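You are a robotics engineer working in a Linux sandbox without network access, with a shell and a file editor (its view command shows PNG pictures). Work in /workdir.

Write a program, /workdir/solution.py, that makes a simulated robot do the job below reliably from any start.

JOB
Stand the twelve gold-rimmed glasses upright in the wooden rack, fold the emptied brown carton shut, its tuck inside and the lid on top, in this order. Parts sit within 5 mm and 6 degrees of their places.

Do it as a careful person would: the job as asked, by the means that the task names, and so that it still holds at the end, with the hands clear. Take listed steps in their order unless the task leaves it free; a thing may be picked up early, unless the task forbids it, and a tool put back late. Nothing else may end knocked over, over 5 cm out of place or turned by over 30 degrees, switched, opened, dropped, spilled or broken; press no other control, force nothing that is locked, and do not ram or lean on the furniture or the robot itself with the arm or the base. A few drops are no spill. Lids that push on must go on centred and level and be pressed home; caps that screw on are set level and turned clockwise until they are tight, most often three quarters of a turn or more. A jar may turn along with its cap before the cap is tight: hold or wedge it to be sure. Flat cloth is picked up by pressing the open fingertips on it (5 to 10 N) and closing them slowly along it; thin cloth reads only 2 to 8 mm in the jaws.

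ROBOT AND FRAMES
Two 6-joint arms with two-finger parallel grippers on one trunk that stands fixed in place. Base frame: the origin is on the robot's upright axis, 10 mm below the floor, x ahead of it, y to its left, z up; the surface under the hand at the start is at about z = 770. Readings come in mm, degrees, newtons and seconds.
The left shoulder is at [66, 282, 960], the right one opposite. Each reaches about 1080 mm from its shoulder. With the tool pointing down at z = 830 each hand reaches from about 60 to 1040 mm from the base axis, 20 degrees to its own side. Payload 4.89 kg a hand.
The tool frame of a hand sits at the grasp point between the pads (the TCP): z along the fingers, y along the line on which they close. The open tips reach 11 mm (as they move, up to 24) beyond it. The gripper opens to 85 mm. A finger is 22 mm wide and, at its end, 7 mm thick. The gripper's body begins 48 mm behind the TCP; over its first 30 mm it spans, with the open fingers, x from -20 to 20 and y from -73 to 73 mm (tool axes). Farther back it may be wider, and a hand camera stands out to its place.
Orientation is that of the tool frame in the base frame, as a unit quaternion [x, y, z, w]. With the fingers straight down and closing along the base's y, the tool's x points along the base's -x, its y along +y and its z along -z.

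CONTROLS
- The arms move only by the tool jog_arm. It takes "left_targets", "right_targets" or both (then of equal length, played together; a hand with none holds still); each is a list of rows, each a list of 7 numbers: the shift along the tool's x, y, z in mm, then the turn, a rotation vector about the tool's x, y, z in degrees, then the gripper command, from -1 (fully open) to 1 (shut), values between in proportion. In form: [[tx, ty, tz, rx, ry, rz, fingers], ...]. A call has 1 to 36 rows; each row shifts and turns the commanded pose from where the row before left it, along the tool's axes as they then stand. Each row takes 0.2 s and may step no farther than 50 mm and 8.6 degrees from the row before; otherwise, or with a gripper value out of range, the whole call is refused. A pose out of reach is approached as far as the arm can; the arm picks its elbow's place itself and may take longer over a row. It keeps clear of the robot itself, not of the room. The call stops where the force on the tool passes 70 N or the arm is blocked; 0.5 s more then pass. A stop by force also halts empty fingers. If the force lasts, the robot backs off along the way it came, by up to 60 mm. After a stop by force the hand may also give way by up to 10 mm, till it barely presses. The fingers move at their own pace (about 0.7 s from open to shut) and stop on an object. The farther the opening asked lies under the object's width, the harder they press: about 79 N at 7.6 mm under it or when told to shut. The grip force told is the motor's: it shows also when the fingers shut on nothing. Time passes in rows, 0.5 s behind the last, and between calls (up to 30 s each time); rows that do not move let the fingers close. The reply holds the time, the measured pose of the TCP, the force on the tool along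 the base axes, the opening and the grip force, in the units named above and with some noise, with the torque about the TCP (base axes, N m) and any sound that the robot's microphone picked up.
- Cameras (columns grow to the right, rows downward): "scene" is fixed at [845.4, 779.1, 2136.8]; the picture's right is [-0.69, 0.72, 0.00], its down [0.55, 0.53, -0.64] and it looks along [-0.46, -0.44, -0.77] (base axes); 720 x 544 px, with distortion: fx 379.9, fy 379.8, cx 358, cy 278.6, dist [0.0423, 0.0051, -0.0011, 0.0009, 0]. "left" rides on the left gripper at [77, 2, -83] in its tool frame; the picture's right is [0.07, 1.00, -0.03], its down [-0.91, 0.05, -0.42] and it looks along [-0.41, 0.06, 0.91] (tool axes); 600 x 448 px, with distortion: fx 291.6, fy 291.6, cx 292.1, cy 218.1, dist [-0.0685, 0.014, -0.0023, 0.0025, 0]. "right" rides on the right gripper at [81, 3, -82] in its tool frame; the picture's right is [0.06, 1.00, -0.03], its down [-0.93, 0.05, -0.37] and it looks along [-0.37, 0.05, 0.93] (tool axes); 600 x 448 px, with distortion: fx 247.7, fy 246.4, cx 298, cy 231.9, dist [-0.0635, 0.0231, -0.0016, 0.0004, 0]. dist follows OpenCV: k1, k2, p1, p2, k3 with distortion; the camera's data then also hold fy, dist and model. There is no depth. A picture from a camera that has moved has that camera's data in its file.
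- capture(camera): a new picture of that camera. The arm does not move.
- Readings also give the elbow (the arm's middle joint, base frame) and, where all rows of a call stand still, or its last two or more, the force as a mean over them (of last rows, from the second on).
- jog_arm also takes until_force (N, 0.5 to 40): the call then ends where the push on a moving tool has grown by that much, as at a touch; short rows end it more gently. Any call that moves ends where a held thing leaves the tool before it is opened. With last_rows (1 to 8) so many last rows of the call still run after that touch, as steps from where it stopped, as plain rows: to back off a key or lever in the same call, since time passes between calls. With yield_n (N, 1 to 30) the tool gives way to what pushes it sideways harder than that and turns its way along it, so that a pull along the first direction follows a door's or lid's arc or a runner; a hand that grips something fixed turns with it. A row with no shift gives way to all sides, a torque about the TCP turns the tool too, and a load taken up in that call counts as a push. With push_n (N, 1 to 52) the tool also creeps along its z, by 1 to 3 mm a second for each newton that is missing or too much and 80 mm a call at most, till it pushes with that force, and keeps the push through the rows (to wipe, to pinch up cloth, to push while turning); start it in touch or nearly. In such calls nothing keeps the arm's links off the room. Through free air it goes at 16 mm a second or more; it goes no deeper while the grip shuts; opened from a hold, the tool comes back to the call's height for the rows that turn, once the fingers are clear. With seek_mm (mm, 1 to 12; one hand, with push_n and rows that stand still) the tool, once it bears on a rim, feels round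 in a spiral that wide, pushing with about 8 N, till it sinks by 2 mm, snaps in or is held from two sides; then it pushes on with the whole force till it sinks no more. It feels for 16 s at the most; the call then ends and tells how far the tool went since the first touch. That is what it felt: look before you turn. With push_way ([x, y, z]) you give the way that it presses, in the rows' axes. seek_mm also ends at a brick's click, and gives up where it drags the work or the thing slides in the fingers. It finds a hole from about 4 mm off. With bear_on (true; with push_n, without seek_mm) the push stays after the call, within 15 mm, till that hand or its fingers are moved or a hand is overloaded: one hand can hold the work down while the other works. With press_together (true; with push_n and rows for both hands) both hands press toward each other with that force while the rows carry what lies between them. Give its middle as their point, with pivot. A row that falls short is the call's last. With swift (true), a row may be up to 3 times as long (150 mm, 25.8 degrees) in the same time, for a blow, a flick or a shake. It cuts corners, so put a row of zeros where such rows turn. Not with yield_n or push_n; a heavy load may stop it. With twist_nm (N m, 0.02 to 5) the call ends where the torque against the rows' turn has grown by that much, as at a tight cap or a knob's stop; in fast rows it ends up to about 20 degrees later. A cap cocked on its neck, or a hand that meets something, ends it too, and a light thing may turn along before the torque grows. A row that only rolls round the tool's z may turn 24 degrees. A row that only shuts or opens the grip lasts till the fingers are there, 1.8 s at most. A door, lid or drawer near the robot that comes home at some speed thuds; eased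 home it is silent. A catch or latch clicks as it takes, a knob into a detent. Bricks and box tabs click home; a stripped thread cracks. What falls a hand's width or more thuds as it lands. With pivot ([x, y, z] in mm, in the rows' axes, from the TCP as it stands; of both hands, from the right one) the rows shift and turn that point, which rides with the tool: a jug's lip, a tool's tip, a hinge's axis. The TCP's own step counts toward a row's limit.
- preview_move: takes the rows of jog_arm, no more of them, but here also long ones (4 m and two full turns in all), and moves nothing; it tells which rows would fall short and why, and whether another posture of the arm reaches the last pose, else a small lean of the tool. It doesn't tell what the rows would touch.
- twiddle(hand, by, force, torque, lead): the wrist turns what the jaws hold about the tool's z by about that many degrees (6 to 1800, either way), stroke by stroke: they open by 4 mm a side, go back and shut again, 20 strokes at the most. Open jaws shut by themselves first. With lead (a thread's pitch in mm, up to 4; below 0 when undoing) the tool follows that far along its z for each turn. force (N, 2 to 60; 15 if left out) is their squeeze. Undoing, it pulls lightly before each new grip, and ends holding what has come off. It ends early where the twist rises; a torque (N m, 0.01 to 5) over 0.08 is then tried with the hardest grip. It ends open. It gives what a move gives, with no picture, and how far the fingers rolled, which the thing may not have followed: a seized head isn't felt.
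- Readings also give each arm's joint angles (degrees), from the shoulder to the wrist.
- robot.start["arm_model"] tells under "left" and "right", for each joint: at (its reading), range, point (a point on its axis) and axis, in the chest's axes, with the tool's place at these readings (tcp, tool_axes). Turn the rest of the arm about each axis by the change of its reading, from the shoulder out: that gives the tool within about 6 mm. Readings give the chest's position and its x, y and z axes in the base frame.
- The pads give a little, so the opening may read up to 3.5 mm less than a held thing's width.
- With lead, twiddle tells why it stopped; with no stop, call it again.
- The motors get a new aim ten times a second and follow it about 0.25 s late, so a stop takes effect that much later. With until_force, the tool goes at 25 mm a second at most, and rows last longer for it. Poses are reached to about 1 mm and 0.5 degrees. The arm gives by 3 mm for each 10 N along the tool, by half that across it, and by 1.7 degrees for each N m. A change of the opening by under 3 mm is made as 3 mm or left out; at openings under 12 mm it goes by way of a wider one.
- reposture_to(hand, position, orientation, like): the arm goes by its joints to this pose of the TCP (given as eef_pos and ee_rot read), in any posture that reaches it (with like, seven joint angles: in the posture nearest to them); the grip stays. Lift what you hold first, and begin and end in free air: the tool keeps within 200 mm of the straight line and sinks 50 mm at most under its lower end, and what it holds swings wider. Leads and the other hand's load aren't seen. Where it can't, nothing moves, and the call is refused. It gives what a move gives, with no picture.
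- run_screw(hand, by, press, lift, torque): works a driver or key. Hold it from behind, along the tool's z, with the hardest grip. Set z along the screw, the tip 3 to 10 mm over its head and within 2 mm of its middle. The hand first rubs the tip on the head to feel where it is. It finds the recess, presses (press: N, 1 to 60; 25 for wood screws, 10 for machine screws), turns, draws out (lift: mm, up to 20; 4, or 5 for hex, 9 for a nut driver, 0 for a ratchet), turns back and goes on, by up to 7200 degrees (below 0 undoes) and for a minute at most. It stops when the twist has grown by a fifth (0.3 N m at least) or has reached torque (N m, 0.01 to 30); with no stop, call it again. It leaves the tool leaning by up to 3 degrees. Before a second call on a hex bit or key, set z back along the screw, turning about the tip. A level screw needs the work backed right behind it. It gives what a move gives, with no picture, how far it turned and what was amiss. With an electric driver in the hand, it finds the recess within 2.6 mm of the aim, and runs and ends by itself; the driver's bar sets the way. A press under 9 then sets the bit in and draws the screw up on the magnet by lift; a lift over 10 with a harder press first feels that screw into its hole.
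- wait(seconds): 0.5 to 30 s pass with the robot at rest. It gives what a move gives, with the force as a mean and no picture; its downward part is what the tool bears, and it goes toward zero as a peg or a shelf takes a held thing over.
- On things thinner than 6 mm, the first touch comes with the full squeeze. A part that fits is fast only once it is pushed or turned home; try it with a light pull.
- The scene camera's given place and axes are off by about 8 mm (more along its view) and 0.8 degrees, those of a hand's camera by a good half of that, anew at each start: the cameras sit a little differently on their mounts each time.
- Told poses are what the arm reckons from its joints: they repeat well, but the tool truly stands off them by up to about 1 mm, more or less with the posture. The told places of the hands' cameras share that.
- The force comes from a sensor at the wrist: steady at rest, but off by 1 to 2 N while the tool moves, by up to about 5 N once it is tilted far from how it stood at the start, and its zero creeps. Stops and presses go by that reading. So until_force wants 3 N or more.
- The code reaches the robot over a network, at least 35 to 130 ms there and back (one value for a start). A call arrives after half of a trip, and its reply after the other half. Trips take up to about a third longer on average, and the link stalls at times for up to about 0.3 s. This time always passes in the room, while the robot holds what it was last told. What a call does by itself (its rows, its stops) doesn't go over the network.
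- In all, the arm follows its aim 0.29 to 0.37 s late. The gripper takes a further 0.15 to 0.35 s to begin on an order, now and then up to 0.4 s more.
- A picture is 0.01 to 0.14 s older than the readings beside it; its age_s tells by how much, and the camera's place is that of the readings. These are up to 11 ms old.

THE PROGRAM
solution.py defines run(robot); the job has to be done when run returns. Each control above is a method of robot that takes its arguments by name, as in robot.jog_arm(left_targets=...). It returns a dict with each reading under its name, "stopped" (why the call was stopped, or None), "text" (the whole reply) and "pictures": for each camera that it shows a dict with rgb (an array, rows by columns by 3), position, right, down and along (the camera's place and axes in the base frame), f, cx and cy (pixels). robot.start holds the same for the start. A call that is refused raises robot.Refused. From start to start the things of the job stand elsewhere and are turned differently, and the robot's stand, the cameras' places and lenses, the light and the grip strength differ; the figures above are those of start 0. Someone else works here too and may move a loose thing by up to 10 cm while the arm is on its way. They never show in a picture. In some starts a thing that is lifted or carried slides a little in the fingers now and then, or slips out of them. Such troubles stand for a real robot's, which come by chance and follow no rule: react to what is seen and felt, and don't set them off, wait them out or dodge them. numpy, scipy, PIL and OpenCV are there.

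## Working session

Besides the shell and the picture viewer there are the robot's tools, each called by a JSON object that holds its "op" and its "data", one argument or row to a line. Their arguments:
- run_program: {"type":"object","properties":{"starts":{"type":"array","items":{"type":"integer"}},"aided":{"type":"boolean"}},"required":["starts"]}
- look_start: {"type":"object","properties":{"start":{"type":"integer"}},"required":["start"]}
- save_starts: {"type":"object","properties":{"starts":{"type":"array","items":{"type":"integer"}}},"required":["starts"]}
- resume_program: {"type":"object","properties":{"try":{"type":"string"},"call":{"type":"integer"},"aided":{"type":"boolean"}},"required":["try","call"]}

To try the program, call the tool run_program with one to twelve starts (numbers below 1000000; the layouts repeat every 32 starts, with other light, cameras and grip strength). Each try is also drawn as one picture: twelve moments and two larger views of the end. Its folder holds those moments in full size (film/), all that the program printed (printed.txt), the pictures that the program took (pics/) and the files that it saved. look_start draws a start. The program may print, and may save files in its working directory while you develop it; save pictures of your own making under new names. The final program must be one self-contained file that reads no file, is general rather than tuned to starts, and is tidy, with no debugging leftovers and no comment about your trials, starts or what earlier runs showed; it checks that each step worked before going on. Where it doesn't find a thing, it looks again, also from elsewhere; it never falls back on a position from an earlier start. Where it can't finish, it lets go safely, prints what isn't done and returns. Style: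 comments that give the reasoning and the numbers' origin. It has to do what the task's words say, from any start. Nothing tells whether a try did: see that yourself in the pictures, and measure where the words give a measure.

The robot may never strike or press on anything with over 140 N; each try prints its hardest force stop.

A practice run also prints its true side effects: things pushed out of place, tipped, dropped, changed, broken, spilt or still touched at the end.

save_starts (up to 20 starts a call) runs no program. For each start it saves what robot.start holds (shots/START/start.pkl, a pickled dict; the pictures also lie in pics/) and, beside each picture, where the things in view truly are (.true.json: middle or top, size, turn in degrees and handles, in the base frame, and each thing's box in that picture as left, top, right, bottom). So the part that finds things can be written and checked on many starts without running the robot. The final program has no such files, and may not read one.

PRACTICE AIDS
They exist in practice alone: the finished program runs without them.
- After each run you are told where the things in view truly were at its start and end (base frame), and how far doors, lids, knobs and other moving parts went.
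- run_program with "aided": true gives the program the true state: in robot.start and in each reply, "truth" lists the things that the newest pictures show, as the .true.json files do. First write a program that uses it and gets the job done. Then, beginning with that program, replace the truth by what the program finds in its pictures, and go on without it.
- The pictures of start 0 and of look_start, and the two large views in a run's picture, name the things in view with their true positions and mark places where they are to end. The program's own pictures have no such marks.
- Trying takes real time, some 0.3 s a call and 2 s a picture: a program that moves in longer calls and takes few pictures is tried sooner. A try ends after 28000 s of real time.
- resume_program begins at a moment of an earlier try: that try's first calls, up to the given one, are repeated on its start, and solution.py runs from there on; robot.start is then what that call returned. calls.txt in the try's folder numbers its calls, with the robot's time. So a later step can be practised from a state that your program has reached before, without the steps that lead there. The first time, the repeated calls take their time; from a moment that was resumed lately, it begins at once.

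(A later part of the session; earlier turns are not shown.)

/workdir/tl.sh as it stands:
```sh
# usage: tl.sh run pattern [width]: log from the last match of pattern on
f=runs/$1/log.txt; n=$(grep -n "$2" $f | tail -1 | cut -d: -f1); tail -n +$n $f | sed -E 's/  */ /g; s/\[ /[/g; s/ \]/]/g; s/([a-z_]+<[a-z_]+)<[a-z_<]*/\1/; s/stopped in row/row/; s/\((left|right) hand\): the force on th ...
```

```bash
cd /workdir && cat src/e_scene.py src/f_glasses.py
```

```text
# ------------------------------------------------------------------- keeping track of the things


class Scene:
    """Where rack and carton stand."""

    def __init__(self, link):
        self.left, self.right = link.left, link.right
        self.rack = self.carton = self.size = self.table = None
        self.home = None  # Where the rack is to stand while it is filled.

    def survey(self):
        """Finds rack and carton, their size and the table's height, and sets the cameras right."""
        for _ in range(3):
            views = self.discover()
            # Twists far apart tell a mount's error from a thing's place; the leans give the height.
            for hand, target, poses in (
                    (self.left, (self.rack.place + self.carton.place) / 2, ((0, -5), (90, 15), (-70, 5), (-150, 30))),
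                    (self.right, self.rack.place, ((-90, 15), (0, -10), (70, 5), (150, 30)))):
                views += [hand.aim(target + 35 * Z, 290, rz(twist) @ ry(lean) @ DOWN).look() for twist, lean in poses]
                hand.park().go()
            sightings = []
            for view, thing in itertools.product(views, (self.rack, self.carton)):
                if view.sees(thing.edges()[0]).mean() > 0.5:
                    sizes = thing.size * np.linspace(0.96, 1.04, 5)
                    found = search(view, type(thing), thing.place, 200, [thing.yaw], sizes)
                    if refine(view, found, free_size=True) > 0.5 and apart(found.place, thing.place) < 30:
                        sightings.append((view, thing, match(view, found, 1.5)))
            mounts = self.left.mount, self.right.mount
            if all(sum(view.mount is mount for view, _, _ in sightings) >= 4 for mount in mounts):
                error = adjust(sightings, self.rack, self.carton, mounts)
                if error < 0.4 and all(agreement(view, thing) > 0.4 for view, thing, _ in sightings):
                    self.size, self.table = self.rack.size, self.rack.place[2]
                    return
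            for mount in mounts:  # The views disagree, as when a thing was moved meanwhile.
                mount[:] = 0
        raise Trouble("the views of rack and carton do not agree")

    def discover(self):
        """Looks over the table from 46 cm until both things are found; returns the views."""
        views, found = [], {}
        for hand, spot in ((self.left, (730, 100)), (self.right, (700, -100)), (self.left, (620, 280)),
                           (self.right, (600, -280)), (self.left, (830, 150)), (self.right, (830, 0))):
            other = self.right if hand is self.left else self.left
            other.park().go()
            middle = np.array([*spot, TABLE], float)
            views.append(hand.aim(middle, 460, DOWN).look())
            for kind in {Rack, Carton} - set(found):
                thing = search(views[-1], kind, middle, 400, np.arange(-50, 51, 2), np.arange(0.88, 1.13, 0.03))
                if refine(views[-1], thing, free_size=True) > 0.55 and views[-1].sees(thing.edges()[0]).mean() > 0.7:
                    found[kind] = thing
            if len(found) == 2 and len(views) >= 2:
                self.rack, self.carton = found[Rack], found[Carton]
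                self.right.park().go()
                return views
        raise Trouble("rack and carton were not both found")

    @staticmethod
    def sight(view, thing, swing):
        """A thing as it now shows within 15 cm and swing degrees of where it was, or None."""
        found = search(view, type(thing), thing.place, 300, thing.yaw + np.arange(-swing, swing + 1, 2), [thing.size])
        return found if refine(view, found) > 0.4 and view.sees(found.edges()[0]).mean() > 0.4 else None

    @staticmethod
    def moved(a, b):
        return np.linalg.norm(a.corners() - b.corners(), axis=1).max()

    def follow(self, view, thing, limit=np.inf):
        """Takes a thing's place from a view, if it shows within a limit of the old; returns whether it did."""
        found = self.sight(view, thing, 10)
        if not found or self.moved(found, thing) > limit:
            return False
        thing.place, thing.yaw = found.place, found.yaw
        return True

    def yard(self):
        """Spots on the free table, 45 mm before the rack's right half and 70 mm apart."""
        racks = [rack for rack in (self.home, self.rack) if rack.place[2] == self.table]
        nearest = min(racks, key=lambda rack: rack.place[0])
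        return nearest.at([[-RACK_HALF[0] - 45, -30 - 70 * k / self.size, 0] for k in range(3)])

    def locate(self, hand, thing, tool=None):
        """Finds a thing again from well above it, if need be from further places; returns the view."""
        tool = hand.tool if tool is None else tool
        hand.rise(thing.place[2] + 170)
        for x, y, distance in ((0, 0, 320), (-60, 0, 400), (0, 90, 400), (0, -90, 400), (80, 0, 400)):
            view = hand.aim(thing.place + [x, y, 20], distance, tool).look()
            found = self.sight(view, thing, 44)
            if found:
                thing.place, thing.yaw = found.place, found.yaw
                return view
        raise Trouble(f"the {thing.name} was not found again")

    def approach(self, hand, thing, pose):
        """Goes to a pose that depends on a thing, and follows if that was moved; returns the view from there."""
        for _ in range(4):
            view = hand.to(*pose()).look()
            if self.follow(view, thing, 6):
                return view
            before = copy.deepcopy(thing)
            self.locate(hand, thing)
            if self.moved(before, thing) < 3:  # It was only hidden from close by.
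                return hand.to(*pose()).look()
        raise Trouble(f"the {thing.name} does not stay put")
# --------------------------------------------------------------------------------- the glasses

STANDING = 0.72  # A glass can be taken from inside up to a tilt of 44 degrees; this is its cosine.
# Three rounds of views, as the tool's twist and lean; they see a place from up to 37 degrees off plumb.
LOOKS = (((90, -15), (0, -15), (0, 20), (-90, -15)), ((-45, -25), (-45, 25), (45, 25), (45, -25)),
         ((70, 0), (20, -25), (-20, -25), (-70, 0)))


class Glasses:
    """Knows where each glass is, and moves them between carton, rack and table.

    A glass is struck off these lists when work on it begins, so after any trouble it is looked for anew.
    """

    def __init__(self, scene):
        self.scene, self.left, self.right = scene, scene.left, scene.right
        self.rack, self.carton, self.size = scene.rack, scene.carton, scene.size
        self.height = GLASS_HEIGHT * self.size
        self.upright, self.upturned = [], []  # Seats in the carton.
        self.racked = set()  # Seats in the rack.
        self.loose = []  # Rim and axis of those that are anywhere else.

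    def seated(self, seat):
        """Where the rim of a glass is that stands in a pocket."""
        return self.rack.at(pocket(seat) + (GLASS_HEIGHT - POCKET_DEPTH) * Z)

    def clear(self):
        """The height of a hand whose glass passes 16 mm over those in the rack."""
        return self.seated(SEATS[0])[2] + self.height + 16

    def sort(self):
        """Tells upright glasses from upturned ones: only theirs is a rim level with the dividers."""
        views = [self.scene.locate(self.left, self.carton, rz(self.carton.yaw + twist) @ ry(lean) @ DOWN)
                 for twist, lean in ((40, 8), (0, 0), (-40, 8))]
        for seat in SEATS:
            plain = np.mean([find_rim(view, self.carton.at(cell(seat)), self.size, 3)[2] for view in views])
            (self.upright if plain > 0.8 else self.upturned).append(seat)  # A rim that shows whole scores 1.

    def shares(self, for_left):
        """The free pockets for the left hand (so many nearest to it) and for the right, farthest first."""
        def farthest(hand, seats):
            return sorted(seats, key=lambda seat: hand.spare(self.seated(seat)))

        free = farthest(self.left, set(SEATS) - self.racked)
        split = len(free) - for_left
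        return free[split:], farthest(self.right, free[:split])

    def take_from_inside(self, hand, view, rim, axis=Z):
        """Lifts an upright glass clear of its neighbours by spreading the fingers 30 mm inside it."""
        rim, _, plain = find_rim(view, rim, self.size, 12, axis)
        if plain < PLAIN:
            raise Trouble("a glass is not where it was")
        tool = turn(np.degrees(np.cross(Z, axis))) @ hand.tool
        hand.to(rim + 29 * axis, tool).arrive().to(rim + 28 * axis, tool)
        if hand.feel(-34 * axis, step=5):
            raise Trouble("the fingers did not get into a glass")
        hand.grip(GLASS_RIM * self.size - 28)  # The fingers' backs meet the wall 4 mm short of this.
        hand.load = Load(hand, rim, axis, 0)
        if not hand.holds():
            raise Trouble("the fingers found no glass")
        hand.by((self.height + 22) * Z, step=12)

    def stand_in_rack(self, hand, tool):
        """Lowers the held glass into a free pocket; tool is an orientation in which it hangs upright."""
        lefts, rights = self.shares(len(self.upright) + (hand is self.left))
        seat = (lefts if hand is self.left else rights)[0]
        tool = turn(np.degrees(np.cross(tool @ hand.load.axis, Z))) @ tool
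        hold = tool @ hand.load.point
        hand.rise(self.clear() - hold[2], step=20)
        self.scene.approach(hand, self.rack, lambda: (at_height(self.seated(seat), self.clear()) - hold, tool))
        home = self.seated(seat) - hold
        if hand.to(at_height(home, hand.place[2]), tool).feel(home + 17 * Z - hand.place, force=6, step=5):
            raise Trouble("a glass met something over its pocket")
        hand.settle()
        # A foot has 3 mm of play in its pocket, so tries 4 mm apart can't pass it by.
        for shift in np.vstack([np.zeros(3), 4 * around(6)]):
            if not hand.to(at_height(home + shift, hand.place[2]), tool).feel(home + shift - 10 * Z - hand.place):
                raise Trouble("no glass met the pocket's floor")
            if hand.place[2] < home[2] + 4.5:
                break
            hand.by(12 * Z)
        else:
            raise Trouble("a glass did not go into its pocket")
        hand.release()
        view = hand.by(45 * Z, step=15).by(40 * Z).look()
        self.scene.follow(view, self.rack)
        if not self.stands(view, seat):
            raise Trouble("a glass does not stand in its pocket")
        self.racked.add(seat)

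    def stands(self, view, seat):
        """Whether a rim shows over a pocket; one whose foot rode on the edge would be 12 mm off."""
        rim, _, plain = find_rim(view, self.seated(seat), self.size, 8)
        return plain > PLAIN and apart(rim, self.seated(seat)) < 6

    def put_down(self, hand):
        """Sets the held glass on the free table, upright, upturned or lying as is nearest to the hold."""
        load = hand.load
        spot = next(spot for spot in self.scene.yard() if all(apart(spot, rim) > 65 for rim, _ in self.loose))
        tool = leaning(self.scene.home.yaw - 90, (load.slant() + 45) % 90 - 45)
        hold = tool @ load.point
        hand.over(spot - hold, self.clear() - hold[2], tool, step=25).to(spot - hold + (self.height + 15) * Z, step=20)
        if not hand.feel(-(self.height + 25) * Z, step=4):
            raise Trouble("no glass met the table")
        hand.release()
        rim = hand.place + hold
        hand.by(45 * Z, step=15).rise(self.clear())
        return rim, tool @ load.axis

    def rack_upright(self):
        seat = self.upright.pop()
        hand, tool = self.left, rz(self.carton.yaw) @ DOWN
        hand.rise(self.clear() - 10)
        view = self.scene.approach(hand, self.carton, lambda: (self.carton.at(cell(seat)) + 70 * Z, tool, 3))
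        self.take_from_inside(hand, view, self.carton.at(cell(seat)))
        self.stand_in_rack(hand, tool)

    def make_room(self, seat):
        """Shifts an upturned glass to where the fingers fit round it; returns its top there, in the carton's axes.

        In its cell only the corners are free, and only for the fingertips' own corners. That weak
        hold takes it to the middle of a double cell, or else out onto the open front wall.
        """
        hand, carton, width = self.left, self.carton, GLASS_FOOT * self.size

        def above(local, height):
            tool = leaning(carton.yaw - 44, 45)
            return carton.at(local) + height * Z - tool @ [-11, 0, tip(width)], tool

        start = cell(seat)
        hand.rise(self.clear() - 10).to(*above(start, 60), width + 4)
        self.scene.approach(hand, carton, lambda: above(start, 35))
        depth = 11 * self.size + 4
        hand.to(*above(start, 3)).by(-8 * Z, step=4).fingers(width + 0.3).to(*above(start, -depth), step=3.1)
        # A small wiggle lets the fingers slide off the dividers' edges, on which they bear with some 10 N.
        for shift in (X, -2 * X, X + Y, -2 * Y, Y):
            hand.by(1.5 * rz(carton.yaw - 44) @ shift)
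        if hand.go(until_force=30) or abs(hand.grip(width - 6) / self.size - 38) > 1.4:  # The pads give by 1 mm.
            hand.fingers(width + 5).go()
            raise Trouble("the fingertips missed an upturned glass")
        hand.load = Load(hand, carton.at(start) - self.height * Z, -Z, width + 5)
        if seat[0] < 2 and (1 - seat[0], seat[1]) not in self.upturned + self.upright:
            end, lift = cell((0.5, seat[1])), 3
        else:
            end, lift = np.array([-120, -CELL_WIDTH / 2, CARTON_TOP]), self.height + 11
        hand.to(hand.measured()[0] + lift * Z, step=12).pause().by(carton.at(end) - carton.at(start), step=12).pause()
        if hand.feel((1 - lift) * Z, force=12, step=5) and hand.place[2] > above(end, 5 - depth)[0][2] + 8:
            raise Trouble("something lies before the carton")
        hand.release()
        hand.by(15 * Z)
        return end

    def take_by_foot(self, top, axis=-Z):
        """Lifts a free upturned glass with the left hand, by the upper 22 mm."""
        hand, heading, width = self.left, self.carton.yaw - 85, GLASS_FOOT * self.size
        tool = turn(np.degrees(np.cross(-Z, axis))) @ leaning(heading, 30)
        place = top - tool @ [-11, 0, tip(width)] - 5 * rz(heading) @ X
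        if hand.to(place - 10 * axis, tool, width + 14).feel(32 * axis, force=12, step=5):
            raise Trouble("the fingers did not get round an upturned glass")
        hand.grip(width - 5)
        hand.load = Load(hand, top + self.height * axis, axis, width + 14)
        if not hand.holds():
            raise Trouble("the fingers missed an upturned glass")
        hand.by((self.height + 20) * Z, step=15)

    def hand_over(self):
        """Passes a glass, lying nearly level, from the left hand at its foot to the right at its rim.

        This is done over the free table. The glass points 5 degrees up and the right hand 25 down,
        which keeps both wrists well above the table.
        """
        left, right = self.left, self.right
        front = min(self.scene.yard()[0][0] + 45, self.carton.corners()[:, 0].min())
        meeting = np.array([max(front - 80, 440), -12, self.scene.table + 105])  # Open fingers span 73 mm a side.
        left.over(meeting + 50 * Y, max(left.place[2], self.clear() - 10))
        for lean in (-60, -95):
            tool = leaning(90, min(left.load.slant() + lean, 0))
            left.to(meeting - tool @ left.load.point, tool)
        left.arrive()
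        rim, axis = left.place + left.tool @ left.load.point, left.tool @ left.load.axis
        tool = leaning(90, 65)
        view = right.to(rim - 60 * tool[:, 2], tool, 60).look()
        seen, seen_axis, plain = find_rim(view, rim, self.size, 14, axis, held=True)
        if plain > PLAIN and np.linalg.norm(np.cross(seen - rim, unit(rim - view.frame()[0]))) > 4:
            rim, axis = seen, seen_axis  # It has slid in the fingers.
        width = GLASS_RIM * self.size
        right.to(rim - 45 * tool[:, 2], tool).to(rim - 5 * tool[:, 2], step=15).grip(width - 8)
        right.load = Load(right, rim, axis, width + 8)
        right.load.point[1] = right.load.axis[1] = 0  # The jaws centre it.
        if not right.holds():
            raise Trouble("the right hand missed the glass")
        left.release()
        left.by(-50 * left.tool[:, 2]).to(*left.rest).go()
        right.to(meeting + [0, -20, 60], rz(-90) @ ry(-20) @ DOWN)

    def turn_into_rack(self):
        self.hand_over()
        # Turned 45 degrees to the rack, the fingers open between the neighbouring glasses.
        self.stand_in_rack(self.right, rz(self.rack.yaw + 45) @ ry(-20) @ DOWN)
        self.right.park().go()

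    def rack_upturned(self):
        self.take_by_foot(self.carton.at(self.make_room(self.upturned.pop(0))))
        self.turn_into_rack()

    def take_by_side(self, rim, axis):
        """Lifts a lying glass from above with the left hand, 16 mm from its foot."""
        hand, free = self.left, GLASS_RIM * self.size + 16
        tool = leaning(np.degrees(np.arctan2(-axis[1], -axis[0])), -max(np.degrees(np.arcsin(axis[2])), 0))
        if not -160 < angles(tool)[2] < 120:  # The wrist doesn't roll so far.
            tool = tool @ rz(180)
        place = rim - (self.height - 16) * axis - 9 * tool[:, 2]  # The tips end 6 mm over its ground.
        hand.over(place, max(self.clear(), place[2] + 60), tool, free).to(place - 50 * tool[:, 2])
        if hand.feel(50 * tool[:, 2], step=4) and hand.by(2 * Z).place[2] > place[2] + 8:
            raise Trouble("the fingers did not get round a lying glass")
        hand.grip(GLASS_FOOT * self.size - 5)
        hand.load = Load(hand, rim, axis, free)
        hand.load.point[1] = hand.load.axis[1] = 0  # The jaws centre it.
        if not hand.holds():
            raise Trouble("the fingers missed a lying glass")
        hand.rise(self.clear(), step=15)

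    def rack_loose(self):
        rim, axis = self.loose.pop()
        if axis[2] > STANDING:
            hand = self.right if self.right.spare(rim + 90 * Z) > 0 else self.left
            tool = rz(self.rack.yaw) @ DOWN
            view = hand.over(rim, max(self.clear(), rim[2] + 70), tool, 3).to(rim + 70 * Z).look()
            self.take_from_inside(hand, view, rim, axis)
            self.stand_in_rack(hand, tool)
            hand.park().go()
            return
        if axis[2] < -0.95:
            self.left.over(rim, max(self.clear(), rim[2] + self.height + 50), leaning(self.carton.yaw - 85, 30))
            self.take_by_foot(rim - self.height * axis, axis)
        else:
            self.take_by_side(rim, axis)
            if self.left.load.slant() < 0:  # The camera would be in the right hand's way.
                self.look_for_one(self.left, self.put_down(self.left)[0])
                return
        self.turn_into_rack()

    def missing(self):
        return len(SEATS) - len(self.upright) - len(self.upturned) - len(self.racked) - len(self.loose)

    def middles(self):
        """The middles of all the glasses on the lists."""
        tops = [self.carton.at(cell(seat)) for seat in self.upright + self.upturned]
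        tops += [self.seated(seat) for seat in self.racked]
        return [end - self.height / 2 * axis for end, axis in [(top, Z) for top in tops] + self.loose]

    def look_for_one(self, hand, area):
        """Puts a glass on the lists if one shows within 14 cm of a point, and fresh views of it agree."""
        steps = np.arange(-140, 141, 5)
        table = (at_height(area, self.scene.table) + steps[:, None, None] * X + steps[:, None] * Y).reshape(-1, 3)
        # It may also lie on the rack or on the carton, or have sunk some way between the dividers.
        grounds = np.vstack([table] + [table[thing.covers(table)] * [1, 1, 0] + thing.at((thing.top - sunk) * Z) * Z
                                       for thing, sunk in ((self.rack, 3), (self.carton, 3), (self.carton, 15))])
        views, guesses, target = [], [], at_height(area, self.scene.table + 30)
        for looks, like in zip(LOOKS, (np.inf, LIKE, 0.7 * LIKE)):
            hand.rise(self.clear() + 70, gap=0)
            views += [hand.aim(target, 310, rz(twist) @ ry(lean) @ DOWN).look() for twist, lean in looks]
            pose, score = find_glass(views, grounds, self.middles(), self.size, guesses)
            middle, axis = pose[:3], pose[3:]
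            if apart(middle, target) < 10 and score > like:
                break
            guesses, target = guesses + [pose], at_height(middle, target[2])
        else:
            return False
        axis = np.sign(axis[2]) * Z if abs(axis[2]) > 0.99 else axis
        seat = min(SEATS, key=lambda seat: apart(self.carton.at(cell(seat)), middle))
        if abs(axis[2]) == 1 and np.linalg.norm(self.carton.at(cell(seat)) - middle - self.height / 2 * Z) < 8:
            (self.upright if axis[2] > 0 else self.upturned).insert(0, seat)
        else:
            self.loose.append((middle + self.height / 2 * axis, axis))
        return True

    def count_racked(self):
        views = [self.scene.locate(self.right, self.rack, rz(self.rack.yaw + twist) @ DOWN) for twist in (-30, 30)]
        self.racked = {seat for seat in SEATS if any(self.stands(view, seat) for view in views)}
        self.right.park().go()
```

```bash
cd /workdir && cat src/c_vision.py src/z_debug.py; cat t35.py; bash tl.sh 078_start33 "== raise_front" 220
```

```text
# -------------------------------------------------------------------------------------- seeing

PLAIN = 0.65  # A rim scores above this; card, wood and a glass's foot stay below.
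LIKE = 0.2  # A glass's outline scores above this in eight views; chance edges stay below.


class View:
    """A hand camera's picture, with the pose and opening of that hand."""

    def __init__(self, picture, mount, place, tool, gap):
        self.picture, self.mount, self.place, self.tool, self.gap = picture, mount, place, tool, gap
        self.rgb = rgb = picture["rgb"].astype(np.float32)
        # Differences of logarithms don't depend on the light. Board and card hold more blue than
        # the stained table. Gold has less blue to its green than they have, and less red than the table.
        self.pale = np.log(rgb @ np.float32([0, 0.4, 0.6]) + 10)
        self.gold = np.log(cv2.GaussianBlur(rgb, None, 0.7) + 8) @ np.float32([[-0.1, -1.8], [1, 1.8], [-0.9, 0]])

    def frame(self):
        """The camera's place and axes, put right by the mount's shift and turn."""
        told = np.column_stack([self.picture[k] for k in ("right", "down", "along")])
        return self.picture["position"] + told @ self.mount[:3], told @ turn(self.mount[3:])

    def project(self, points):
        eye, axes = self.frame()
        lens = self.picture
        ray = (points - eye) @ axes
        x, y = np.moveaxis(np.clip(ray[..., :2] / np.maximum(ray[..., 2:], 1), -1.6, 1.6), -1, 0)
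        k1, k2, p1, p2, k3 = lens["dist"]
        r = x * x + y * y
        radial = 1 + r * (k1 + r * (k2 + r * k3))
        column = lens["f"] * (x * radial + 2 * p1 * x * y + p2 * (r + 2 * x * x)) + lens["cx"]
        row = lens["fy"] * (y * radial + 2 * p2 * x * y + p1 * (r + 2 * y * y)) + lens["cy"]
        return np.stack([column, row], -1)

    def sample(self, image, points):
        return pick(image, self.project(points).reshape(len(points), -1, 2)).reshape(points.shape[:-1])

    def sees(self, points):
        """Which points lie in the picture and not behind this hand's fingers."""
        pixels = self.project(points)
        eye, axes = self.frame()
        seen = np.all((pixels > 5) & (pixels < np.array(self.pale.shape[::-1]) - 6), -1)
        seen &= unit(points - eye) @ axes[:, 2] > 0.55
        a, b = (eye - self.place) @ self.tool, (points - self.place) @ self.tool
        for x in (-12, 0, 12):  # Three slices of the 22 mm fingers, whose links spread 35 mm back.
            t = (a[0] - x) / np.maximum(a[0] - b[..., 0], 1e-6)
            side = np.abs(a[1] + t * (b[..., 1] - a[1])) - self.gap / 2
            back = tip(self.gap) - a[2] - t * (b[..., 2] - a[2])
            spread = 0.7 * np.maximum(back - 35, 0)
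            seen &= ~((t < 1) & (back > -3) & (side > -3 - spread) & (side < 17 + spread))
        return seen


def pick(image, pixels):
    return cv2.remap(image, pixels.astype(np.float32), None, cv2.INTER_LINEAR, borderMode=cv2.BORDER_REPLICATE)


def solve(residuals, guess):
    """Least squares that pay little heed to residuals well over 0.7 pixels."""
    return guess + least_squares(lambda step: residuals(guess + step), np.zeros(len(guess)),
                                 loss="cauchy", f_scale=0.7, ftol=1e-5).x


def search(view, kind, middle, span, yaws, sizes):
    """The best fit of an outline within span of a point, by correlation on a top view."""
    pitch = 1.6  # About one pixel from 45 cm.
    count = cv2.getOptimalDFTSize(int(2 * span / pitch))
    steps = (np.arange(count) - count // 2) * pitch
    grid = middle + steps[:, None, None] * X + steps[:, None] * Y + np.mean(sizes) * kind.top * Z
    gx, gy = np.gradient(cv2.GaussianBlur(view.sample(view.pale, grid), None, 0.8))
    if kind.ridged:  # A ridge has no sense, so its direction is counted twice round.
        (xx, xy), (_, yy) = np.gradient(gx), np.gradient(gy)
        field = (yy - xx - 2j * xy) * (xx + yy < 0)
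    else:
        field = gx + 1j * gy
    field = field * view.sees(grid) / (np.abs(field) + 0.04)  # Direction counts, strength hardly.
    soften = np.exp(-2 * (np.pi * 0.8 * np.fft.fftfreq(count)) ** 2)
    spectrum = fft.fft2(field.astype(np.complex64)) * np.outer(soften, soften).astype(np.float32)
    best, found = -np.inf, None
    for size, yaw in itertools.product(sizes, yaws):
        i, j = np.round(size * kind.points @ rz(yaw).T[:, :2] / pitch).astype(int).T
        pattern = np.zeros((count, count), np.complex64)
        pattern[i, j] = (kind.normals @ rz(yaw).T @ [1, 1j, 0]) ** (2 if kind.ridged else 1)
        score = fft.ifft2(spectrum * fft.fft2(pattern).conj()).real
        peak = np.unravel_index(score.argmax(), score.shape)
        if score[peak] > best:
            best, found = score[peak], kind(at_height(grid[peak], middle[2]), yaw, size)
    return found


def match(view, thing, reach):
    """The outline points with an edge within reach: their numbers, its pixels and its normals."""
    points, normals = thing.edges()
    offsets = np.arange(-reach - 4, reach + 4.01, 0.25)
    strips = (points[:, None, None] + offsets[:, None, None] * normals[:, None, None]
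              + np.array([-1.5, 0, 1.5])[:, None] * np.cross(Z, normals)[:, None, None])
    profile = gaussian_filter1d(view.sample(view.pale, strips).mean(2), 3, axis=1)

    def shifted(mm):
        return np.roll(profile, -int(4 * mm), 1)[:, 16:-16]

    if thing.ridged:
        strength = shifted(0) - (shifted(-2.5) + shifted(2.5)) / 2
    else:  # In logarithms a blurred step would seem to lie toward its dark side.
        profile = np.exp(profile - profile.mean(1, keepdims=True))
        strength = shifted(1) - shifted(-1)
    peak = strength.argmax(1)
    clear = (strength.max(1) > 0.05) & (peak > 0) & (peak < strength.shape[1] - 1)
    found = np.flatnonzero(view.sees(points) & clear)
    hits = points[found] + offsets[16 + peak[found], None] * normals[found]
    pixels = view.project(hits)
    along = unit(view.project(hits + np.cross(Z, normals[found])) - pixels)
    return found, pixels, along[:, ::-1] * [1, -1]


def misfit(view, thing, matched):
    found, pixels, across = matched
    return np.sum((view.project(thing.at(thing.points[found])) - pixels) * across, 1)


def agreement(view, thing, part=True, reach=1.5):
    """The share of the outline in view, or of a part of it, that the picture bears out."""
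    seen = view.sees(thing.edges()[0]) & part
    return seen[match(view, thing, reach)[0]].sum() / max(seen.sum(), 10)


def refine(view, thing, free_size=False):
    """Fits a thing's place and turn to the edges near it; returns how well it then agrees."""
    for reach in (4, 2.5, 1.5):
        matched = match(view, thing, reach)
        if len(matched[0]) < 30:
            return 0.0

        def residuals(v):
            thing.place[:2], thing.yaw = v[:2], v[2]
            if free_size:
                thing.size = v[3] / 100
            return misfit(view, thing, matched)

        residuals(solve(residuals, [*thing.place[:2], thing.yaw, 100 * thing.size][:3 + free_size]))
    return agreement(view, thing)


def adjust(sightings, rack, carton, mounts):
    """Fits both things, the table's height and the cameras' mounts to many views at once.

    Returns the median misfit in pixels. The mounts are told to about 5 mm and 0.6 degrees.
    """
    def residuals(v):
        rack.place[:2], rack.yaw, carton.place[:2], carton.yaw = v[:2], v[2], v[3:5], v[5]
        rack.place[2] = carton.place[2] = v[6]
        rack.size = carton.size = v[7] / 100
        mounts[0][:], mounts[1][:] = v[8:14], v[14:]
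        return np.concatenate([misfit(*s) for s in sightings] + [v[8:] / np.tile([5, 5, 8, 0.6, 0.6, 0.6], 2)])

    v = np.r_[rack.place[:2], rack.yaw, carton.place[:2], carton.yaw, rack.place[2], 100 * rack.size,
              mounts[0], mounts[1]]
    for _ in range(3):
        v = solve(residuals, v)
        error = np.median(np.abs(residuals(v)))
        sightings = [(view, thing, match(view, thing, 2)) for view, thing, _ in sightings]
    return error


def rim_pixels(view, centre, axis, size):
    """Where the middle of a rim's gold band shows, its normals there, and which parts are in view."""
    circle = around(48, axis)
    facing = circle @ unit(view.frame()[0] - centre)  # The band shows deeper outside than inside.
    pixels = view.project(centre + size * (22.15 * circle - (1.5 + 0.4 * facing[:, None]) * axis))
    along = unit(np.roll(pixels, 1, 0) - np.roll(pixels, -1, 0))
    return pixels, along[:, ::-1] * [1, -1], view.sees(centre + 22 * size * circle)


def find_rim(view, centre, size, spread, axis=Z, held=False):
    """A gold rim within spread of a point: its middle, its axis, and how plain it is (up to 1).

    A glass that stands can only shift on its ground; one that is held may be off by some 5 mm and
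    8 degrees every way.
    """
    if view.sees(centre + 22 * size * around(48, axis)).sum() < 12:
        return centre, axis, 0.0
    eye, axes = view.frame()
    play = np.diag([5.0, 5, 5, 8, 8, 8]) if held else 10 * np.eye(2, 6)
    per_mm = view.picture["f"] / ((centre - eye) @ axes[:, 2])
    gold = cv2.GaussianBlur(view.gold, None, 0.6 * per_mm)

    def contrast(pixels, across):
        """How much more golden a ring is than both its sides; the first index runs round it."""
        a, b = (gaussian_filter1d(pick(gold, pixels) - pick(gold, pixels + mm * per_mm * across),
                                  1.5, axis=0, mode="wrap").max(-1) for mm in (-3.5, 3.5))
        return 0.9 * np.minimum(a, b) + 0.1 * np.maximum(a, b)

    def ring(v):
        v = v @ play
        return rim_pixels(view, centre + v[:3], turn(v[3:]) @ axis, size)

    def plainness(pixels, across, seen):
        return seen @ np.clip(contrast(pixels, across[:, None]) / 0.15, -1, 1) / max(seen.sum(), 12)

    v = np.zeros(len(play))
    pixels, across, seen = ring(v)
    shifts = np.mgrid[-spread:spread + 1, -spread:spread + 1].reshape(2, -1).T
    shifts = shifts[np.linalg.norm(shifts, axis=1) <= spread] @ (axes.T if held else np.eye(3))[:2]
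    moved = pixels[:, None] + view.project(centre + shifts) - view.project(centre)
    centre = centre + shifts[plainness(moved, across, seen).argmax()]
    for reach in (3, 2):
        pixels, across, seen = ring(v)
        offsets = np.arange(-reach, reach + 0.1, 0.2) * per_mm
        strength = contrast(pixels[:, None] + offsets[:, None] * across[:, None], across[:, None])
        hits = pixels + offsets[strength.argmax(1), None] * across
        weight = seen * np.clip(strength.max(1) / 0.1, 0, 1) / per_mm * 1.5
        v = solve(lambda v: np.r_[weight * np.sum((ring(v)[0] - hits) * across, 1), 0.7 * v], v)
    pixels, across, seen = ring(v)
    v = v @ play
    return centre + v[:3], turn(v[3:]) @ axis, plainness(pixels[:, None], across, seen)[0]


def edge_field(view):
    """Each pixel's edge direction, counted twice round; a step of some 3 % in any colour counts in full."""
    down, right = np.gradient(np.log(cv2.GaussianBlur(view.rgb, None, 0.8) + 50), axis=(0, 1))
    field = np.dstack([np.sum(down**2 - right**2, 2), np.sum(-2 * right * down, 2)])
    return field / (np.sum(right**2 + down**2, 2, keepdims=True) + 0.01**2)


def likeness(fields, poses, size):
    """How well and how evenly edges follow a glass's outline, for rows of its middle and axis."""
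    middles, axes = poses[:, :3], poses[:, 3:]
    support, weights = [], []
    for view, field in fields:
        across = unit(np.cross(axes, middles - view.frame()[0]))
        frames = size * np.stack([across, np.cross(axes, across), axes], 1)
        pixels = view.project(middles[:, None] + GLASS_POINTS @ frames)
        along = (view.project(middles[:, None] + (GLASS_POINTS + GLASS_STROKES) @ frames) - pixels) @ [1, 1j]
        edge = pick(field, pixels) @ [1, 1j] * np.exp(-2j * np.angle(along))
        support.append(edge.real - 0.7 * np.abs(edge.imag))
        weights.append(np.abs(along) * (view.sees(middles)[:, None] + 1e-6))
    seen = np.sum(np.sum(weights, 2) > 1, 0) / len(fields)
    mean = np.average(support, (0, 2), weights)
    spread = np.sqrt(np.average((support - mean[:, None]) ** 2, (0, 2), weights))
    return mean * np.minimum(seen / 0.75, 1) - 0.3 * spread


def find_glass(views, grounds, others, size, guesses):
    """The likeliest glass on any of some points, clear of the others' middles: its pose and likeness.

    Only an upright glass shows its gold well, so this goes by the outline. Poses some 15 degrees
    apart are tried on the blurred edges of the last four views. The best of them, and the guesses
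    given, are then improved on all views by ever smaller steps in all directions.
    """
    coarse, fine = ([(view, cv2.GaussianBlur(edge_field(view), None, blur)) for view in views] for blur in (2.2, 1))

    def rate(poses, fields):
        return likeness(fields, poses, size) - (cdist(poses[:, :3], others).min(1) < 36 * size)

    axes = [rz(heading) @ ry(tilt) @ Z for tilt, headings in (
        (0, [0]), (180, [0]), (25, range(0, 360, 45)), (60, range(0, 360, 20)), (90, range(0, 180, 12)))
        for heading in headings]
    batches = [np.hstack(np.broadcast_arrays(grounds + size * (20.6 + 11 * abs(axis[2])) * Z, axis)) for axis in axes]
    poses = np.vstack(batches)[np.argsort(-np.concatenate([rate(batch, coarse[-4:]) for batch in batches]))]
    for _ in range(16):
        guesses = guesses + [poses[0], poses[0] * np.repeat([1, -1], 3)]  # Blurred, rim and foot look alike.
        poses = poses[(cdist(poses[:, :3], poses[:1, :3])[:, 0] > 15) | (np.abs(poses[:, 3:] @ poses[0, 3:]) < 0.8)]
    steps = np.random.default_rng(0).normal(size=(16, 100, 6)) * np.repeat([1, 0.035], 3)
    results = []
    for best in guesses:
        for mm, step in zip(np.geomspace(5, 0.3, 16), steps):
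            tries = np.vstack([best, best + mm * step])
            tries[:, 3:] = unit(tries[:, 3:])
            scores = rate(tries, coarse if mm > 2 else fine)
            best = tries[scores.argmax()]
        results.append((best, scores.max()))
    return max(results, key=lambda result: result[1])
# ---- development only
import pickle, sys, traceback, time as _time
np.set_printoptions(precision=1, suppress=True, linewidth=250)
_LOG = open('log.txt', 'w')
def log(*a): print(*a, file=_LOG, flush=True)
_N = {'call': 0, 'pic': 0, 'truth': {}, 'job': None}
def _where():
    return '<'.join(f'{f.name}' for f in traceback.extract_stack()[::-1] if f.name[0] not in '_<' and f.filename == _where.__code__.co_filename and f.name not in ('run', 'go'))[:60]
_call0 = Link.call
def _call(self, control, **kw):
    r = _call0(self, control, **kw); _N['call'] += 1
    h = kw.get('camera') or ('left' if 'left_targets' in kw else 'right')
    if control == 'capture':
        _N['truth'] = r.get('truth', []); _N['pic'] += 1; hand = getattr(self, h, None); sc = _N['job'].scene
        pic = dict(r['pictures'][h]); pic['rgb'] = cv2.imencode('.png', pic['rgb'])[1]
        pickle.dump({'pic': pic, 'truth': r.get('truth', []), 'last': {k: v for k, v in r.items() if k not in ('pictures', 'truth')}, 'mount': hand and hand.mount.copy(),
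                     'known': _N['job'].glasses and _N['job'].glasses.middles(), 'things': [t and (t.place.copy(), t.yaw, t.size) for t in (sc.rack, sc.carton)]}, open(f"cap{_N['pic']:03d}_{h}.pkl", 'wb'))
        log(f"c{_N['call']} CAP {_N['pic']} {h} {_where()}", ' '.join((f"{t['name'].split()[-2][0]}{t['name'].split()[-1]}={t['now']}" if 'now' in t else f"C{t['centre']}{t['yaw']}/{t['tilt']}".replace('.0','').replace(' ','')) for t in r.get('truth', []) if t['name'].startswith('brown')))
    elif control == 'jog_arm':
        hand = getattr(self, h)
        log(f"c{_N['call']}  {h[0]} t{r['t']:.0f} {_where()}", hand.read('eef_pos'), 'e', hand.read('eef_pos') - hand.place, 'F', hand.read('force'), 'gap', r[h + '_finger_gap'], (r['stopped'] or '')[:90], r.pop('heard', ''), 'REACH' if 'out of reach' in r['text'] else '')
    return r
Link.call = _call
def _show(x):
    if isinstance(x, Thing): return f'{x.name}{x.place} {x.yaw:.1f} {x.size:.3f}'
    if isinstance(x, Hand): return x.side
    if isinstance(x, (float, np.floating)): return f'{x:.2f}'
    if isinstance(x, (tuple, list)) and len(x) < 13: return '(' + ' '.join(map(_show, x)) + ')'
    return str(x) if isinstance(x, (np.ndarray, int, bool, np.bool_, type(None))) and np.size(x) < 13 else '.'
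def _spy(f, name, out):
    def _w(*a, **k):
        r = f(*a, **k); log('    ' + name, out(r, *a, **k)); return r
    return _w
refine = _spy(refine, 'fit', lambda r, v, t, **k: f'{_show(t)} q{r:.2f} seen{v.sees(t.edges()[0]).mean():.2f}')
adjust = _spy(adjust, 'adjust', lambda r, s, a, b, m: f'{r:.2f} n{len(s)} {_show(a)} {_show(b)} {m} {[round(agreement(v, t), 2) for v, t, _ in s]}'.replace('np.float64', ''))
find_rim = _spy(find_rim, 'rim', lambda r, v, c, s, sp, axis=Z, **k: f'{_where()[:24]} at {c} off {r[0] - c} tilt {np.degrees(r[1] - axis)} q{r[2]:.2f}')
find_glass = _spy(find_glass, 'glass', lambda r, v, *a: f"n{len(v)} {r[0][:3]} {r[0][3:] * 100} q{r[1]:.2f} true " + str(min(((round(np.linalg.norm(t['centre'] - r[0][:3])), t['tilt']) for t in _N['truth'] if 'shot' in t['name']), default=0)))
Hand.lowest = _spy(Hand.lowest, 'lowest', lambda r, h: f"{(r - _N['job'].scene.table) / _N['job'].scene.size:.1f}")
_init0 = Job.__init__
def _init(self, link): _N['job'] = self; _init0(self, link)
Job.__init__ = _init
def _plain(o): return {k: v for k, v in vars(o).items() if not isinstance(v, (Hand, Link, Scene, Thing, Glasses, Folder, Load))}
def _state():
    j = _N['job']; s = j.scene
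    return {n: _plain(o) for n, o in dict(job=j, scene=s, left=j.left, right=j.right, rack=s.rack, carton=s.carton, home=s.home, glasses=j.glasses, folder=j.folder).items()}
def _mark(cls, name):
    f = getattr(cls, name)
    def _w(self, *a, **k):
        log(f"== {name} {_show(a)} after call {_N['call']}")
        pickle.dump(_state(), open(f"state{_N['call']:04d}.pkl", 'wb'))
        try: return f(self, *a, **k)
        except Trouble as t: log('!! TROUBLE', name, repr(t)); raise
    setattr(cls, name, _w)
for _c, _ns in ((Job, 'fold weigh_down take_rack recover'), (Glasses, 'rack_upright rack_upturned rack_loose'), (Folder, 'raise_front fold_flap fold_lid')):
    for _n in _ns.split(): _mark(_c, _n)
def watch():
    g0 = Hand.go
    def go(s, **k):
        had = bool(s.rows); r = g0(s, **k)
        if had and watch.on: s.link.call("capture", camera="right"); s.link.call("capture", camera="left")
        return r
    Hand.go = go; watch.on = True
def _restore(robot, state, call):
    start = dict(robot.start); start['pictures'] = {h: robot.capture(camera=h)['pictures'][h] for h in ('left', 'right')}
    start['arm_model'] = {'left': {'point': [[60, 420, 0]]}, 'right': {'point': [[60, -420, 0]]}}; start.setdefault('chest position', [0, 0, 960])
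    class _R:
        def __getattr__(s, n): return start if n == 'start' else getattr(robot, n)
    j = Job(Link(_R())); s = j.scene; s.rack = Rack(Z, 0, 1); s.home = Rack(Z, 0, 1); vars(s.home).update(copy.deepcopy(state.get('home', state['rack']))); s.carton = Carton(Z, 0, 1); _N['call'] = call + 2
    for n, o in dict(job=j, scene=s, left=j.left, right=j.right, rack=s.rack, carton=s.carton).items(): vars(o).update(state[n])
    j.glasses, j.folder = Glasses(s), Folder(s); vars(j.glasses).update(state['glasses']); vars(j.folder).update(state['folder'])
    j.left.rows = []; j.right.rows = []; j.left.settle(); j.right.settle()
    return j
import glob,pickle,subprocess,re
for f in sorted(glob.glob('/workdir/src/[a-h]_*.py')): exec(open(f).read())
np.set_printoptions(precision=0,suppress=True,linewidth=200)
st=pickle.load(open('shots/0/start.pkl','rb')); AM=st['arm_model']
def fk(h,q):
    m=AM[h]; R=np.eye(3); t=np.array([0,0,960.]); P=[]
    for p,a,d in zip(np.array(m['point']),np.array(m['axis']),q-np.array(m['at'])):
        P.append(R@p+t); Q=turn(a*d); t=t+R@(p-Q@p); R=R@Q
    return np.array(P+[R@m['tcp']+t]),R@np.array(m['tool_axes']).T
def ik(h,place,tool):
    q0=np.array(st[h+'_joint angles']); ex=lambda v:np.insert(v,2,0)
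    def r(v):
        P,R=fk(h,ex(v)); return np.r_[P[-1]-place,200*(R[:,2]-tool[:,2]),.001*v[-1]]
    P=fk(h,ex(least_squares(r,np.delete(q0,2)).x))[0]
    n=unit(np.cross(at_height(P[4]-P[0],0),Z))*(1 if h=='left' else -1); sh=at_height(P[0],960); pl=lambda p,o:p+(o-(p-sh)@n)*n
    W=place-255*tool[:,2]
    return np.array([sh,pl(sh,138),pl(P[3],138),pl(P[3],7),pl(P[4],7),pl(P[4],133),W,W-50*tool[:,2],W])
def gap(l,r):
    A,B=(np.vstack([np.linspace(a,b,12) for a,b in zip(P[1:-1],P[2:-1])]) for P in (ik('left',*l),ik('right',*r)))
    return cdist(A,B).min()
class S: left=right=None
def folder(x,y,yaw,s):
    S.carton=Carton([x,y,759],yaw,s); S.size=s; return Folder(S)
f=folder(623,279.5,-17,1.019)
def prop(lx,ly,ang,al,cl): return f.touching(oriented(lx,ly,-15),FRONT_CREASE+66*ray(min(ang,90))+al*ray(ang)+cl*ray(ang-90)-25*Y,ray(ang-90))
p,t=f.behind_lid(162); r=prop(30,-30,180,29,2)
print('limit',gap((p+12*Z,t),r),'ok',gap((p-40*X,t),r),gap((p,rx(-15)@t),r),'limit',gap(f.pinching(35),(np.array([404,305.5,904]),prop(30,-48,35,34,10)[1])))
for k,x,y,yaw,s in ((1,600,285,-17,1.02),(4,573,262,5,1.06),(6,562,287,-4,1.07),(16,571,267,6,1),(25,588,263,-6,1.05),(30,535,312,-11,.95),(31,572,275,-11,1.05),(11,660,183,-23,1.06),(24,634,223,-4,1.03)):
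    f=folder(x,y,yaw,s); p,t=f.propping(RAISED,10); b=at_height(p+rz(yaw)@(55*ray(RAISED)-70*Y),759+130*s+25)
    pinL=f.touching(rz(-90)@DOWN,[26,0,65],Z); pinR=f.touching(oriented(35,0,0),[26,-51,65],Z); lookR=f.touching(oriented(35,0,0),[10,-60,180],Z)
    print(k,np.array([gap(f.pinching(3),lookR),gap(f.pinching(35),pinR),gap(f.pinching(35),(b,t)),gap(f.pinching(35),(p,t))]),np.array([gap(pinL,f.propping(a)) for a in (35,75,120,180)]),np.array([gap(f.behind_lid(a),f.propping(180)) for a in (162,70,2)]))
== raise_front () after call 581
c582 r t1316 look<pin [608.9 199.7 966.3] e [-1.5 -0.4 -0.5] F [1. 0.8 0.7] gap 0.0 
c583 CAP 6 right look<pin C[619,275,794]-107/0 stuck=-10.5 tflap=76.7
 fit carton[619.6 274. 759.9] -16.6 1.019 q0.95 seen1.00
c584 r t1318 bear_down<press [626.8 203.2 852.9] e [0.7 0.2 -0.] F [0.9 0.9 1.] gap 0.0 
c585 r t1320 bear_down<press [627. 203.3 846.7] e [0.9 0.3 -6.2] F [-1.2 -0.6 14.9] gap 0.0 
 lowest 62.3
c586 l t1322 raise_front<fold [483.6 396. 857.] e [-0.7 -0.1 -0.1] F [0.5 0.6 0.3] gap 1.6 
c587 r t1325 arrive<raise_front [356.3 236.5 903.5] e [0.4 -0.5 -14.4] F [1.7 0.1 0.9] gap 0.0 
c588 r t1326 raise_front<fold [355.6 237.3 844.7] e [-63.4 -53.9 35.1] F [1.4 0.3 0.8] gap 0.0 REACH
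!! TROUBLE raise_front Trouble('a pose was out of reach')
```

```bash
cd /workdir && tail -5 runs/078_start33/calls.txt | cut -c1-600; ls runs/078_start33 runs/078_start33/film; diff <(sed -n '/def propping/,/def behind_lid/p' src_070/g_carton.py) <(sed -n '/def propping/,/def behind_lid/p' src/g_carton.py); grep -rn "preview" e*.py x*.py | head -5 | cut -c1-200
```

```text
584 1317.9 s jog_arm
585 1319.9 s jog_arm
586 1322.5 s jog_arm
587 1325.0 s jog_arm
588 1326.2 s jog_arm
runs/078_start33:
calls.txt
cap001_right.pkl
cap002_right.pkl
cap003_right.pkl
cap004_left.pkl
cap005_left.pkl
cap006_right.pkl
film
film.png
log.txt
pics
printed.txt
solution.py
state0556.pkl
state0563.pkl
state0573.pkl
state0581.pkl

runs/078_start33/film:
00_1231s.png
01_1231s.png
02_1231s.png
03_1300s.png
04_1300s.png
05_1300s.png
06_1300s.png
07_1300s.png
08_1300s.png
09_1326s.png
10_1326s.png
11_1326s.png
7c7,8
<         lean = np.interp(angle, (RAISED, 75), (48, 30))
---
>         sideways = np.interp(angle, (RAISED, 75, 120, 180), (45, 30, 30, 38))
>         forward = np.interp(angle, (RAISED, 75, 120, 180), (46, 30, 30, 15))
10c11
<         return self.touching(oriented(30, -lean, -15), local, outward)
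---
>         return self.touching(oriented(sideways, -forward, -15), local, outward)
19,24c20,24
<         place, tool = self.propping(RAISED, 10)
<         before = place + 55 * rz(self.carton.yaw) @ ray(RAISED)
<         clear = self.carton.at(130 * Z)[2] + 25
<         right.rise(clear).to(at_height(before, clear), tool).arrive().to(before, tool)
<         right.to(place, tool, step=15).to(*self.propping(RAISED), step=5).go()
<         left.fingers(14).by(-35 * left.tool[:, 2], step=12).go()
---
>         place, tool = self.propping(RAISED, 12)  # A touch would bend the tuck while that is pinched.
>         before = place + rz(self.carton.yaw) @ (55 * ray(RAISED) - 70 * Y)  # From the right, clear of the left arm.
>         right.over(before, self.carton.at(155 * Z)[2], tool).arrive().to(before, tool).to(place, tool, step=15).go()
>         left.release()
>         left.by(-35 * left.tool[:, 2], step=12).go()
33,53c33
<     def fold_lid(self):
<         left, carton = self.left, self.carton
< 
<         def behind(wall, lid):
<             local = BACK_CREASE + BACK_WALL * ray(90 + wall) + 97 * ray(wall + lid) + LID_HOLD * Y
<             return self.touching(rx(-25) @ rz(-90) @ DOWN, local, ray(wall + lid + 90))
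< 
<         clear = carton.at(200 * Z)[2] + 30
<         place, tool = behind(49, 75)
<         left.rise(clear).arrive().to(at_height(place, clear), tool).to(place, step=25)
<         for lid in np.linspace(75, 0, 14):
<             left.to(*behind(49, lid))
<         for wall in np.linspace(49, 2, 16):
<             left.to(*behind(wall, 0))
<         self.press(left, LID_TOP, "lid")
<         view = self.right.by(40 * Z, step=10).aim(carton.at([0, -20, LID_TOP]), 290, rz(carton.yaw) @ oriented(25, 0, 0)).look()
<         shut = ShutCarton(carton.place, carton.yaw, carton.size)
<         found = self.scene.sight(view, shut, 6)
<         if not found or agreement(view, found, shut.normals[:, 0] > 0.5, reach=5) < 0.5:
<             raise Trouble("the flap did not stay under the lid")
<         carton.place, carton.yaw = found.place, found.yaw
---
>     def behind_lid(self, angle):
```

```bash
cd /workdir && python3 t18.py | head -40; python3 t35.py
```

```text
0 [796. 162.] -3 [ 694. -105.] 16 sc 1.00 pull rack 0 carton 0 clear 16 fold 150 [646. 173.]
1 [837. 232.] -17 [757. -52.] -4 sc 1.02 pull rack 20 carton 0 clear 42 fold 270 [573. 290.]
2 [827. 174.] -11 [ 736. -100.] -11 sc 1.07 pull rack 0 carton 0 clear 40 fold 150 [676. 183.]
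3 [779.  84.] -4 [ 670. -179.] -6 sc 1.08 pull rack 0 carton 0 clear 16 fold 150 [630.  98.]
4 [791. 289.] 5 [763.  11.] 4 sc 1.06 pull rack 20 carton 0 clear 28 fold 220 [573. 262.]
5 [786. 157.] 1 [ 678. -113.] 3 sc 0.98 pull rack 0 carton 0 clear 39 fold 150 [636. 135.]
6 [771. 270.] -4 [711. -20.] 18 sc 1.07 pull rack 0 carton 0 clear 17 fold 210 [562. 287.]
7 [740. 215.] 0 [655. -73.] 2 sc 1.03 pull rack 0 carton 0 clear 47 fold 130 [610. 188.]
8 [803. 190.] 6 [747. -97.] -7 sc 0.98 pull rack 0 carton 0 clear 34 fold 130 [675. 163.]
9 [674. 155.] 1 [ 593. -119.] 1 sc 0.98 pull rack 0 carton 0 clear 46 fold 130 [544. 127.]
10 [794. 287.] 12 [742.   2.] 12 sc 1.04 pull rack 0 carton 0 clear 29 fold 210 [590. 235.]
11 [829. 145.] -23 [ 727. -133.] -23 sc 1.06 pull rack 0 carton 0 clear 51 fold 170 [660. 183.]
12 [787. 226.] 0 [707. -47.] -1 sc 1.08 pull rack 0 carton 0 clear 22 fold 160 [627. 224.]
13 [706. 235.] 18 [685. -52.] 26 sc 1.00 pull rack 0 carton 0 clear 24 fold 90 [622. 203.]
14 [831. 159.] -1 [ 736. -139.] 3 sc 1.00 pull rack 0 carton 10 clear 62 fold 150 [680. 120.]
15 [844. 133.] -18 [ 732. -131.] -14 sc 1.07 pull rack 0 carton 20 clear 30 fold 180 [670. 179.]
16 [760. 283.] 6 [705.   3.] 27 sc 1.00 pull rack 0 carton 0 clear 16 fold 190 [571. 267.]
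17 [846. 144.] 9 [ 782. -139.] -6 sc 1.04 pull rack 60 carton 50 clear 7 fold 150 [696. 133.]
18 [857. 170.] -9 [ 783. -129.] 25 sc 1.01 pull rack 30 carton 20 clear 40 fold 180 [676. 178.]
19 [850. 117.] -3 [ 770. -158.] 13 sc 0.94 pull rack 30 carton 40 clear 42 fold 180 [669. 105.]
20 [771.  73.] -14 [ 673. -185.] -22 sc 1.04 pull rack 0 carton 0 clear 20 fold 150 [625. 109.]
21 [766. 196.] 7 [706. -91.] -8 sc 1.04 pull rack 0 carton 0 clear 17 fold 110 [656. 186.]
22 [800. 167.] 3 [ 715. -100.] 18 sc 0.97 pull rack 0 carton 0 clear 18 fold 130 [670. 162.]
23 [833. 211.] -6 [766. -87.] 13 sc 1.08 pull rack 0 carton 0 clear 27 fold 200 [633. 225.]
24 [824. 223.] -4 [759. -54.] 2 sc 1.03 pull rack 0 carton 0 clear 33 fold 190 [634. 223.]
25 [797. 239.] -6 [735. -43.] 12 sc 1.05 pull rack 0 carton 0 clear 18 fold 210 [588. 263.]
26 [724. 256.] 3 [672. -36.] -7 sc 1.05 pull rack 0 carton 0 clear 30 fold 120 [605. 239.]
27 [784.  81.] -25 [ 696. -190.] 4 sc 0.98 pull rack 0 carton 0 clear 26 fold 150 [646. 139.]
28 [795. 153.] 8 [ 687. -115.] 10 sc 0.96 pull rack 0 carton 0 clear 26 fold 160 [637. 125.]
29 [828. 183.] -9 [756. -96.] -14 sc 1.07 pull rack 0 carton 0 clear 30 fold 170 [659. 200.]
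30 [851. 261.] -11 [838. -19.] 15 sc 0.95 pull rack 80 carton 0 clear 30 fold 320 [535. 312.]
31 [701. 255.] -11 [679. -31.] 2 sc 1.05 pull rack 0 carton 0 clear 23 fold 120 [583. 275.]
limit 110.87766377954213 ok 126.46872985038287 131.32983208269695 limit 62.102151100544404
1 [366. 282. 146. 133.] [146. 186. 196. 175.] [178. 289. 314.]
4 [355. 300. 344. 298.] [308. 251. 224. 214.] [302. 324. 360.]
6 [374. 301. 245. 202.] [216. 226. 211. 196.] [243. 313. 344.]
16 [342. 291. 347. 304.] [313. 245. 220. 212.] [311. 315. 355.]
25 [369. 298. 256. 227.] [238. 238. 210. 196.] [244. 311. 345.]
30 [348. 272. 165. 129.] [138. 168. 192. 176.] [211. 284. 290.]
31 [373. 294. 201. 170.] [183. 203. 204. 186.] [215. 305. 335.]
11 [376. 295. 200. 209.] [213. 229. 202. 182.] [174. 305. 340.]
24 [356. 295. 322. 306.] [310. 241. 215. 204.] [260. 314. 354.]
```

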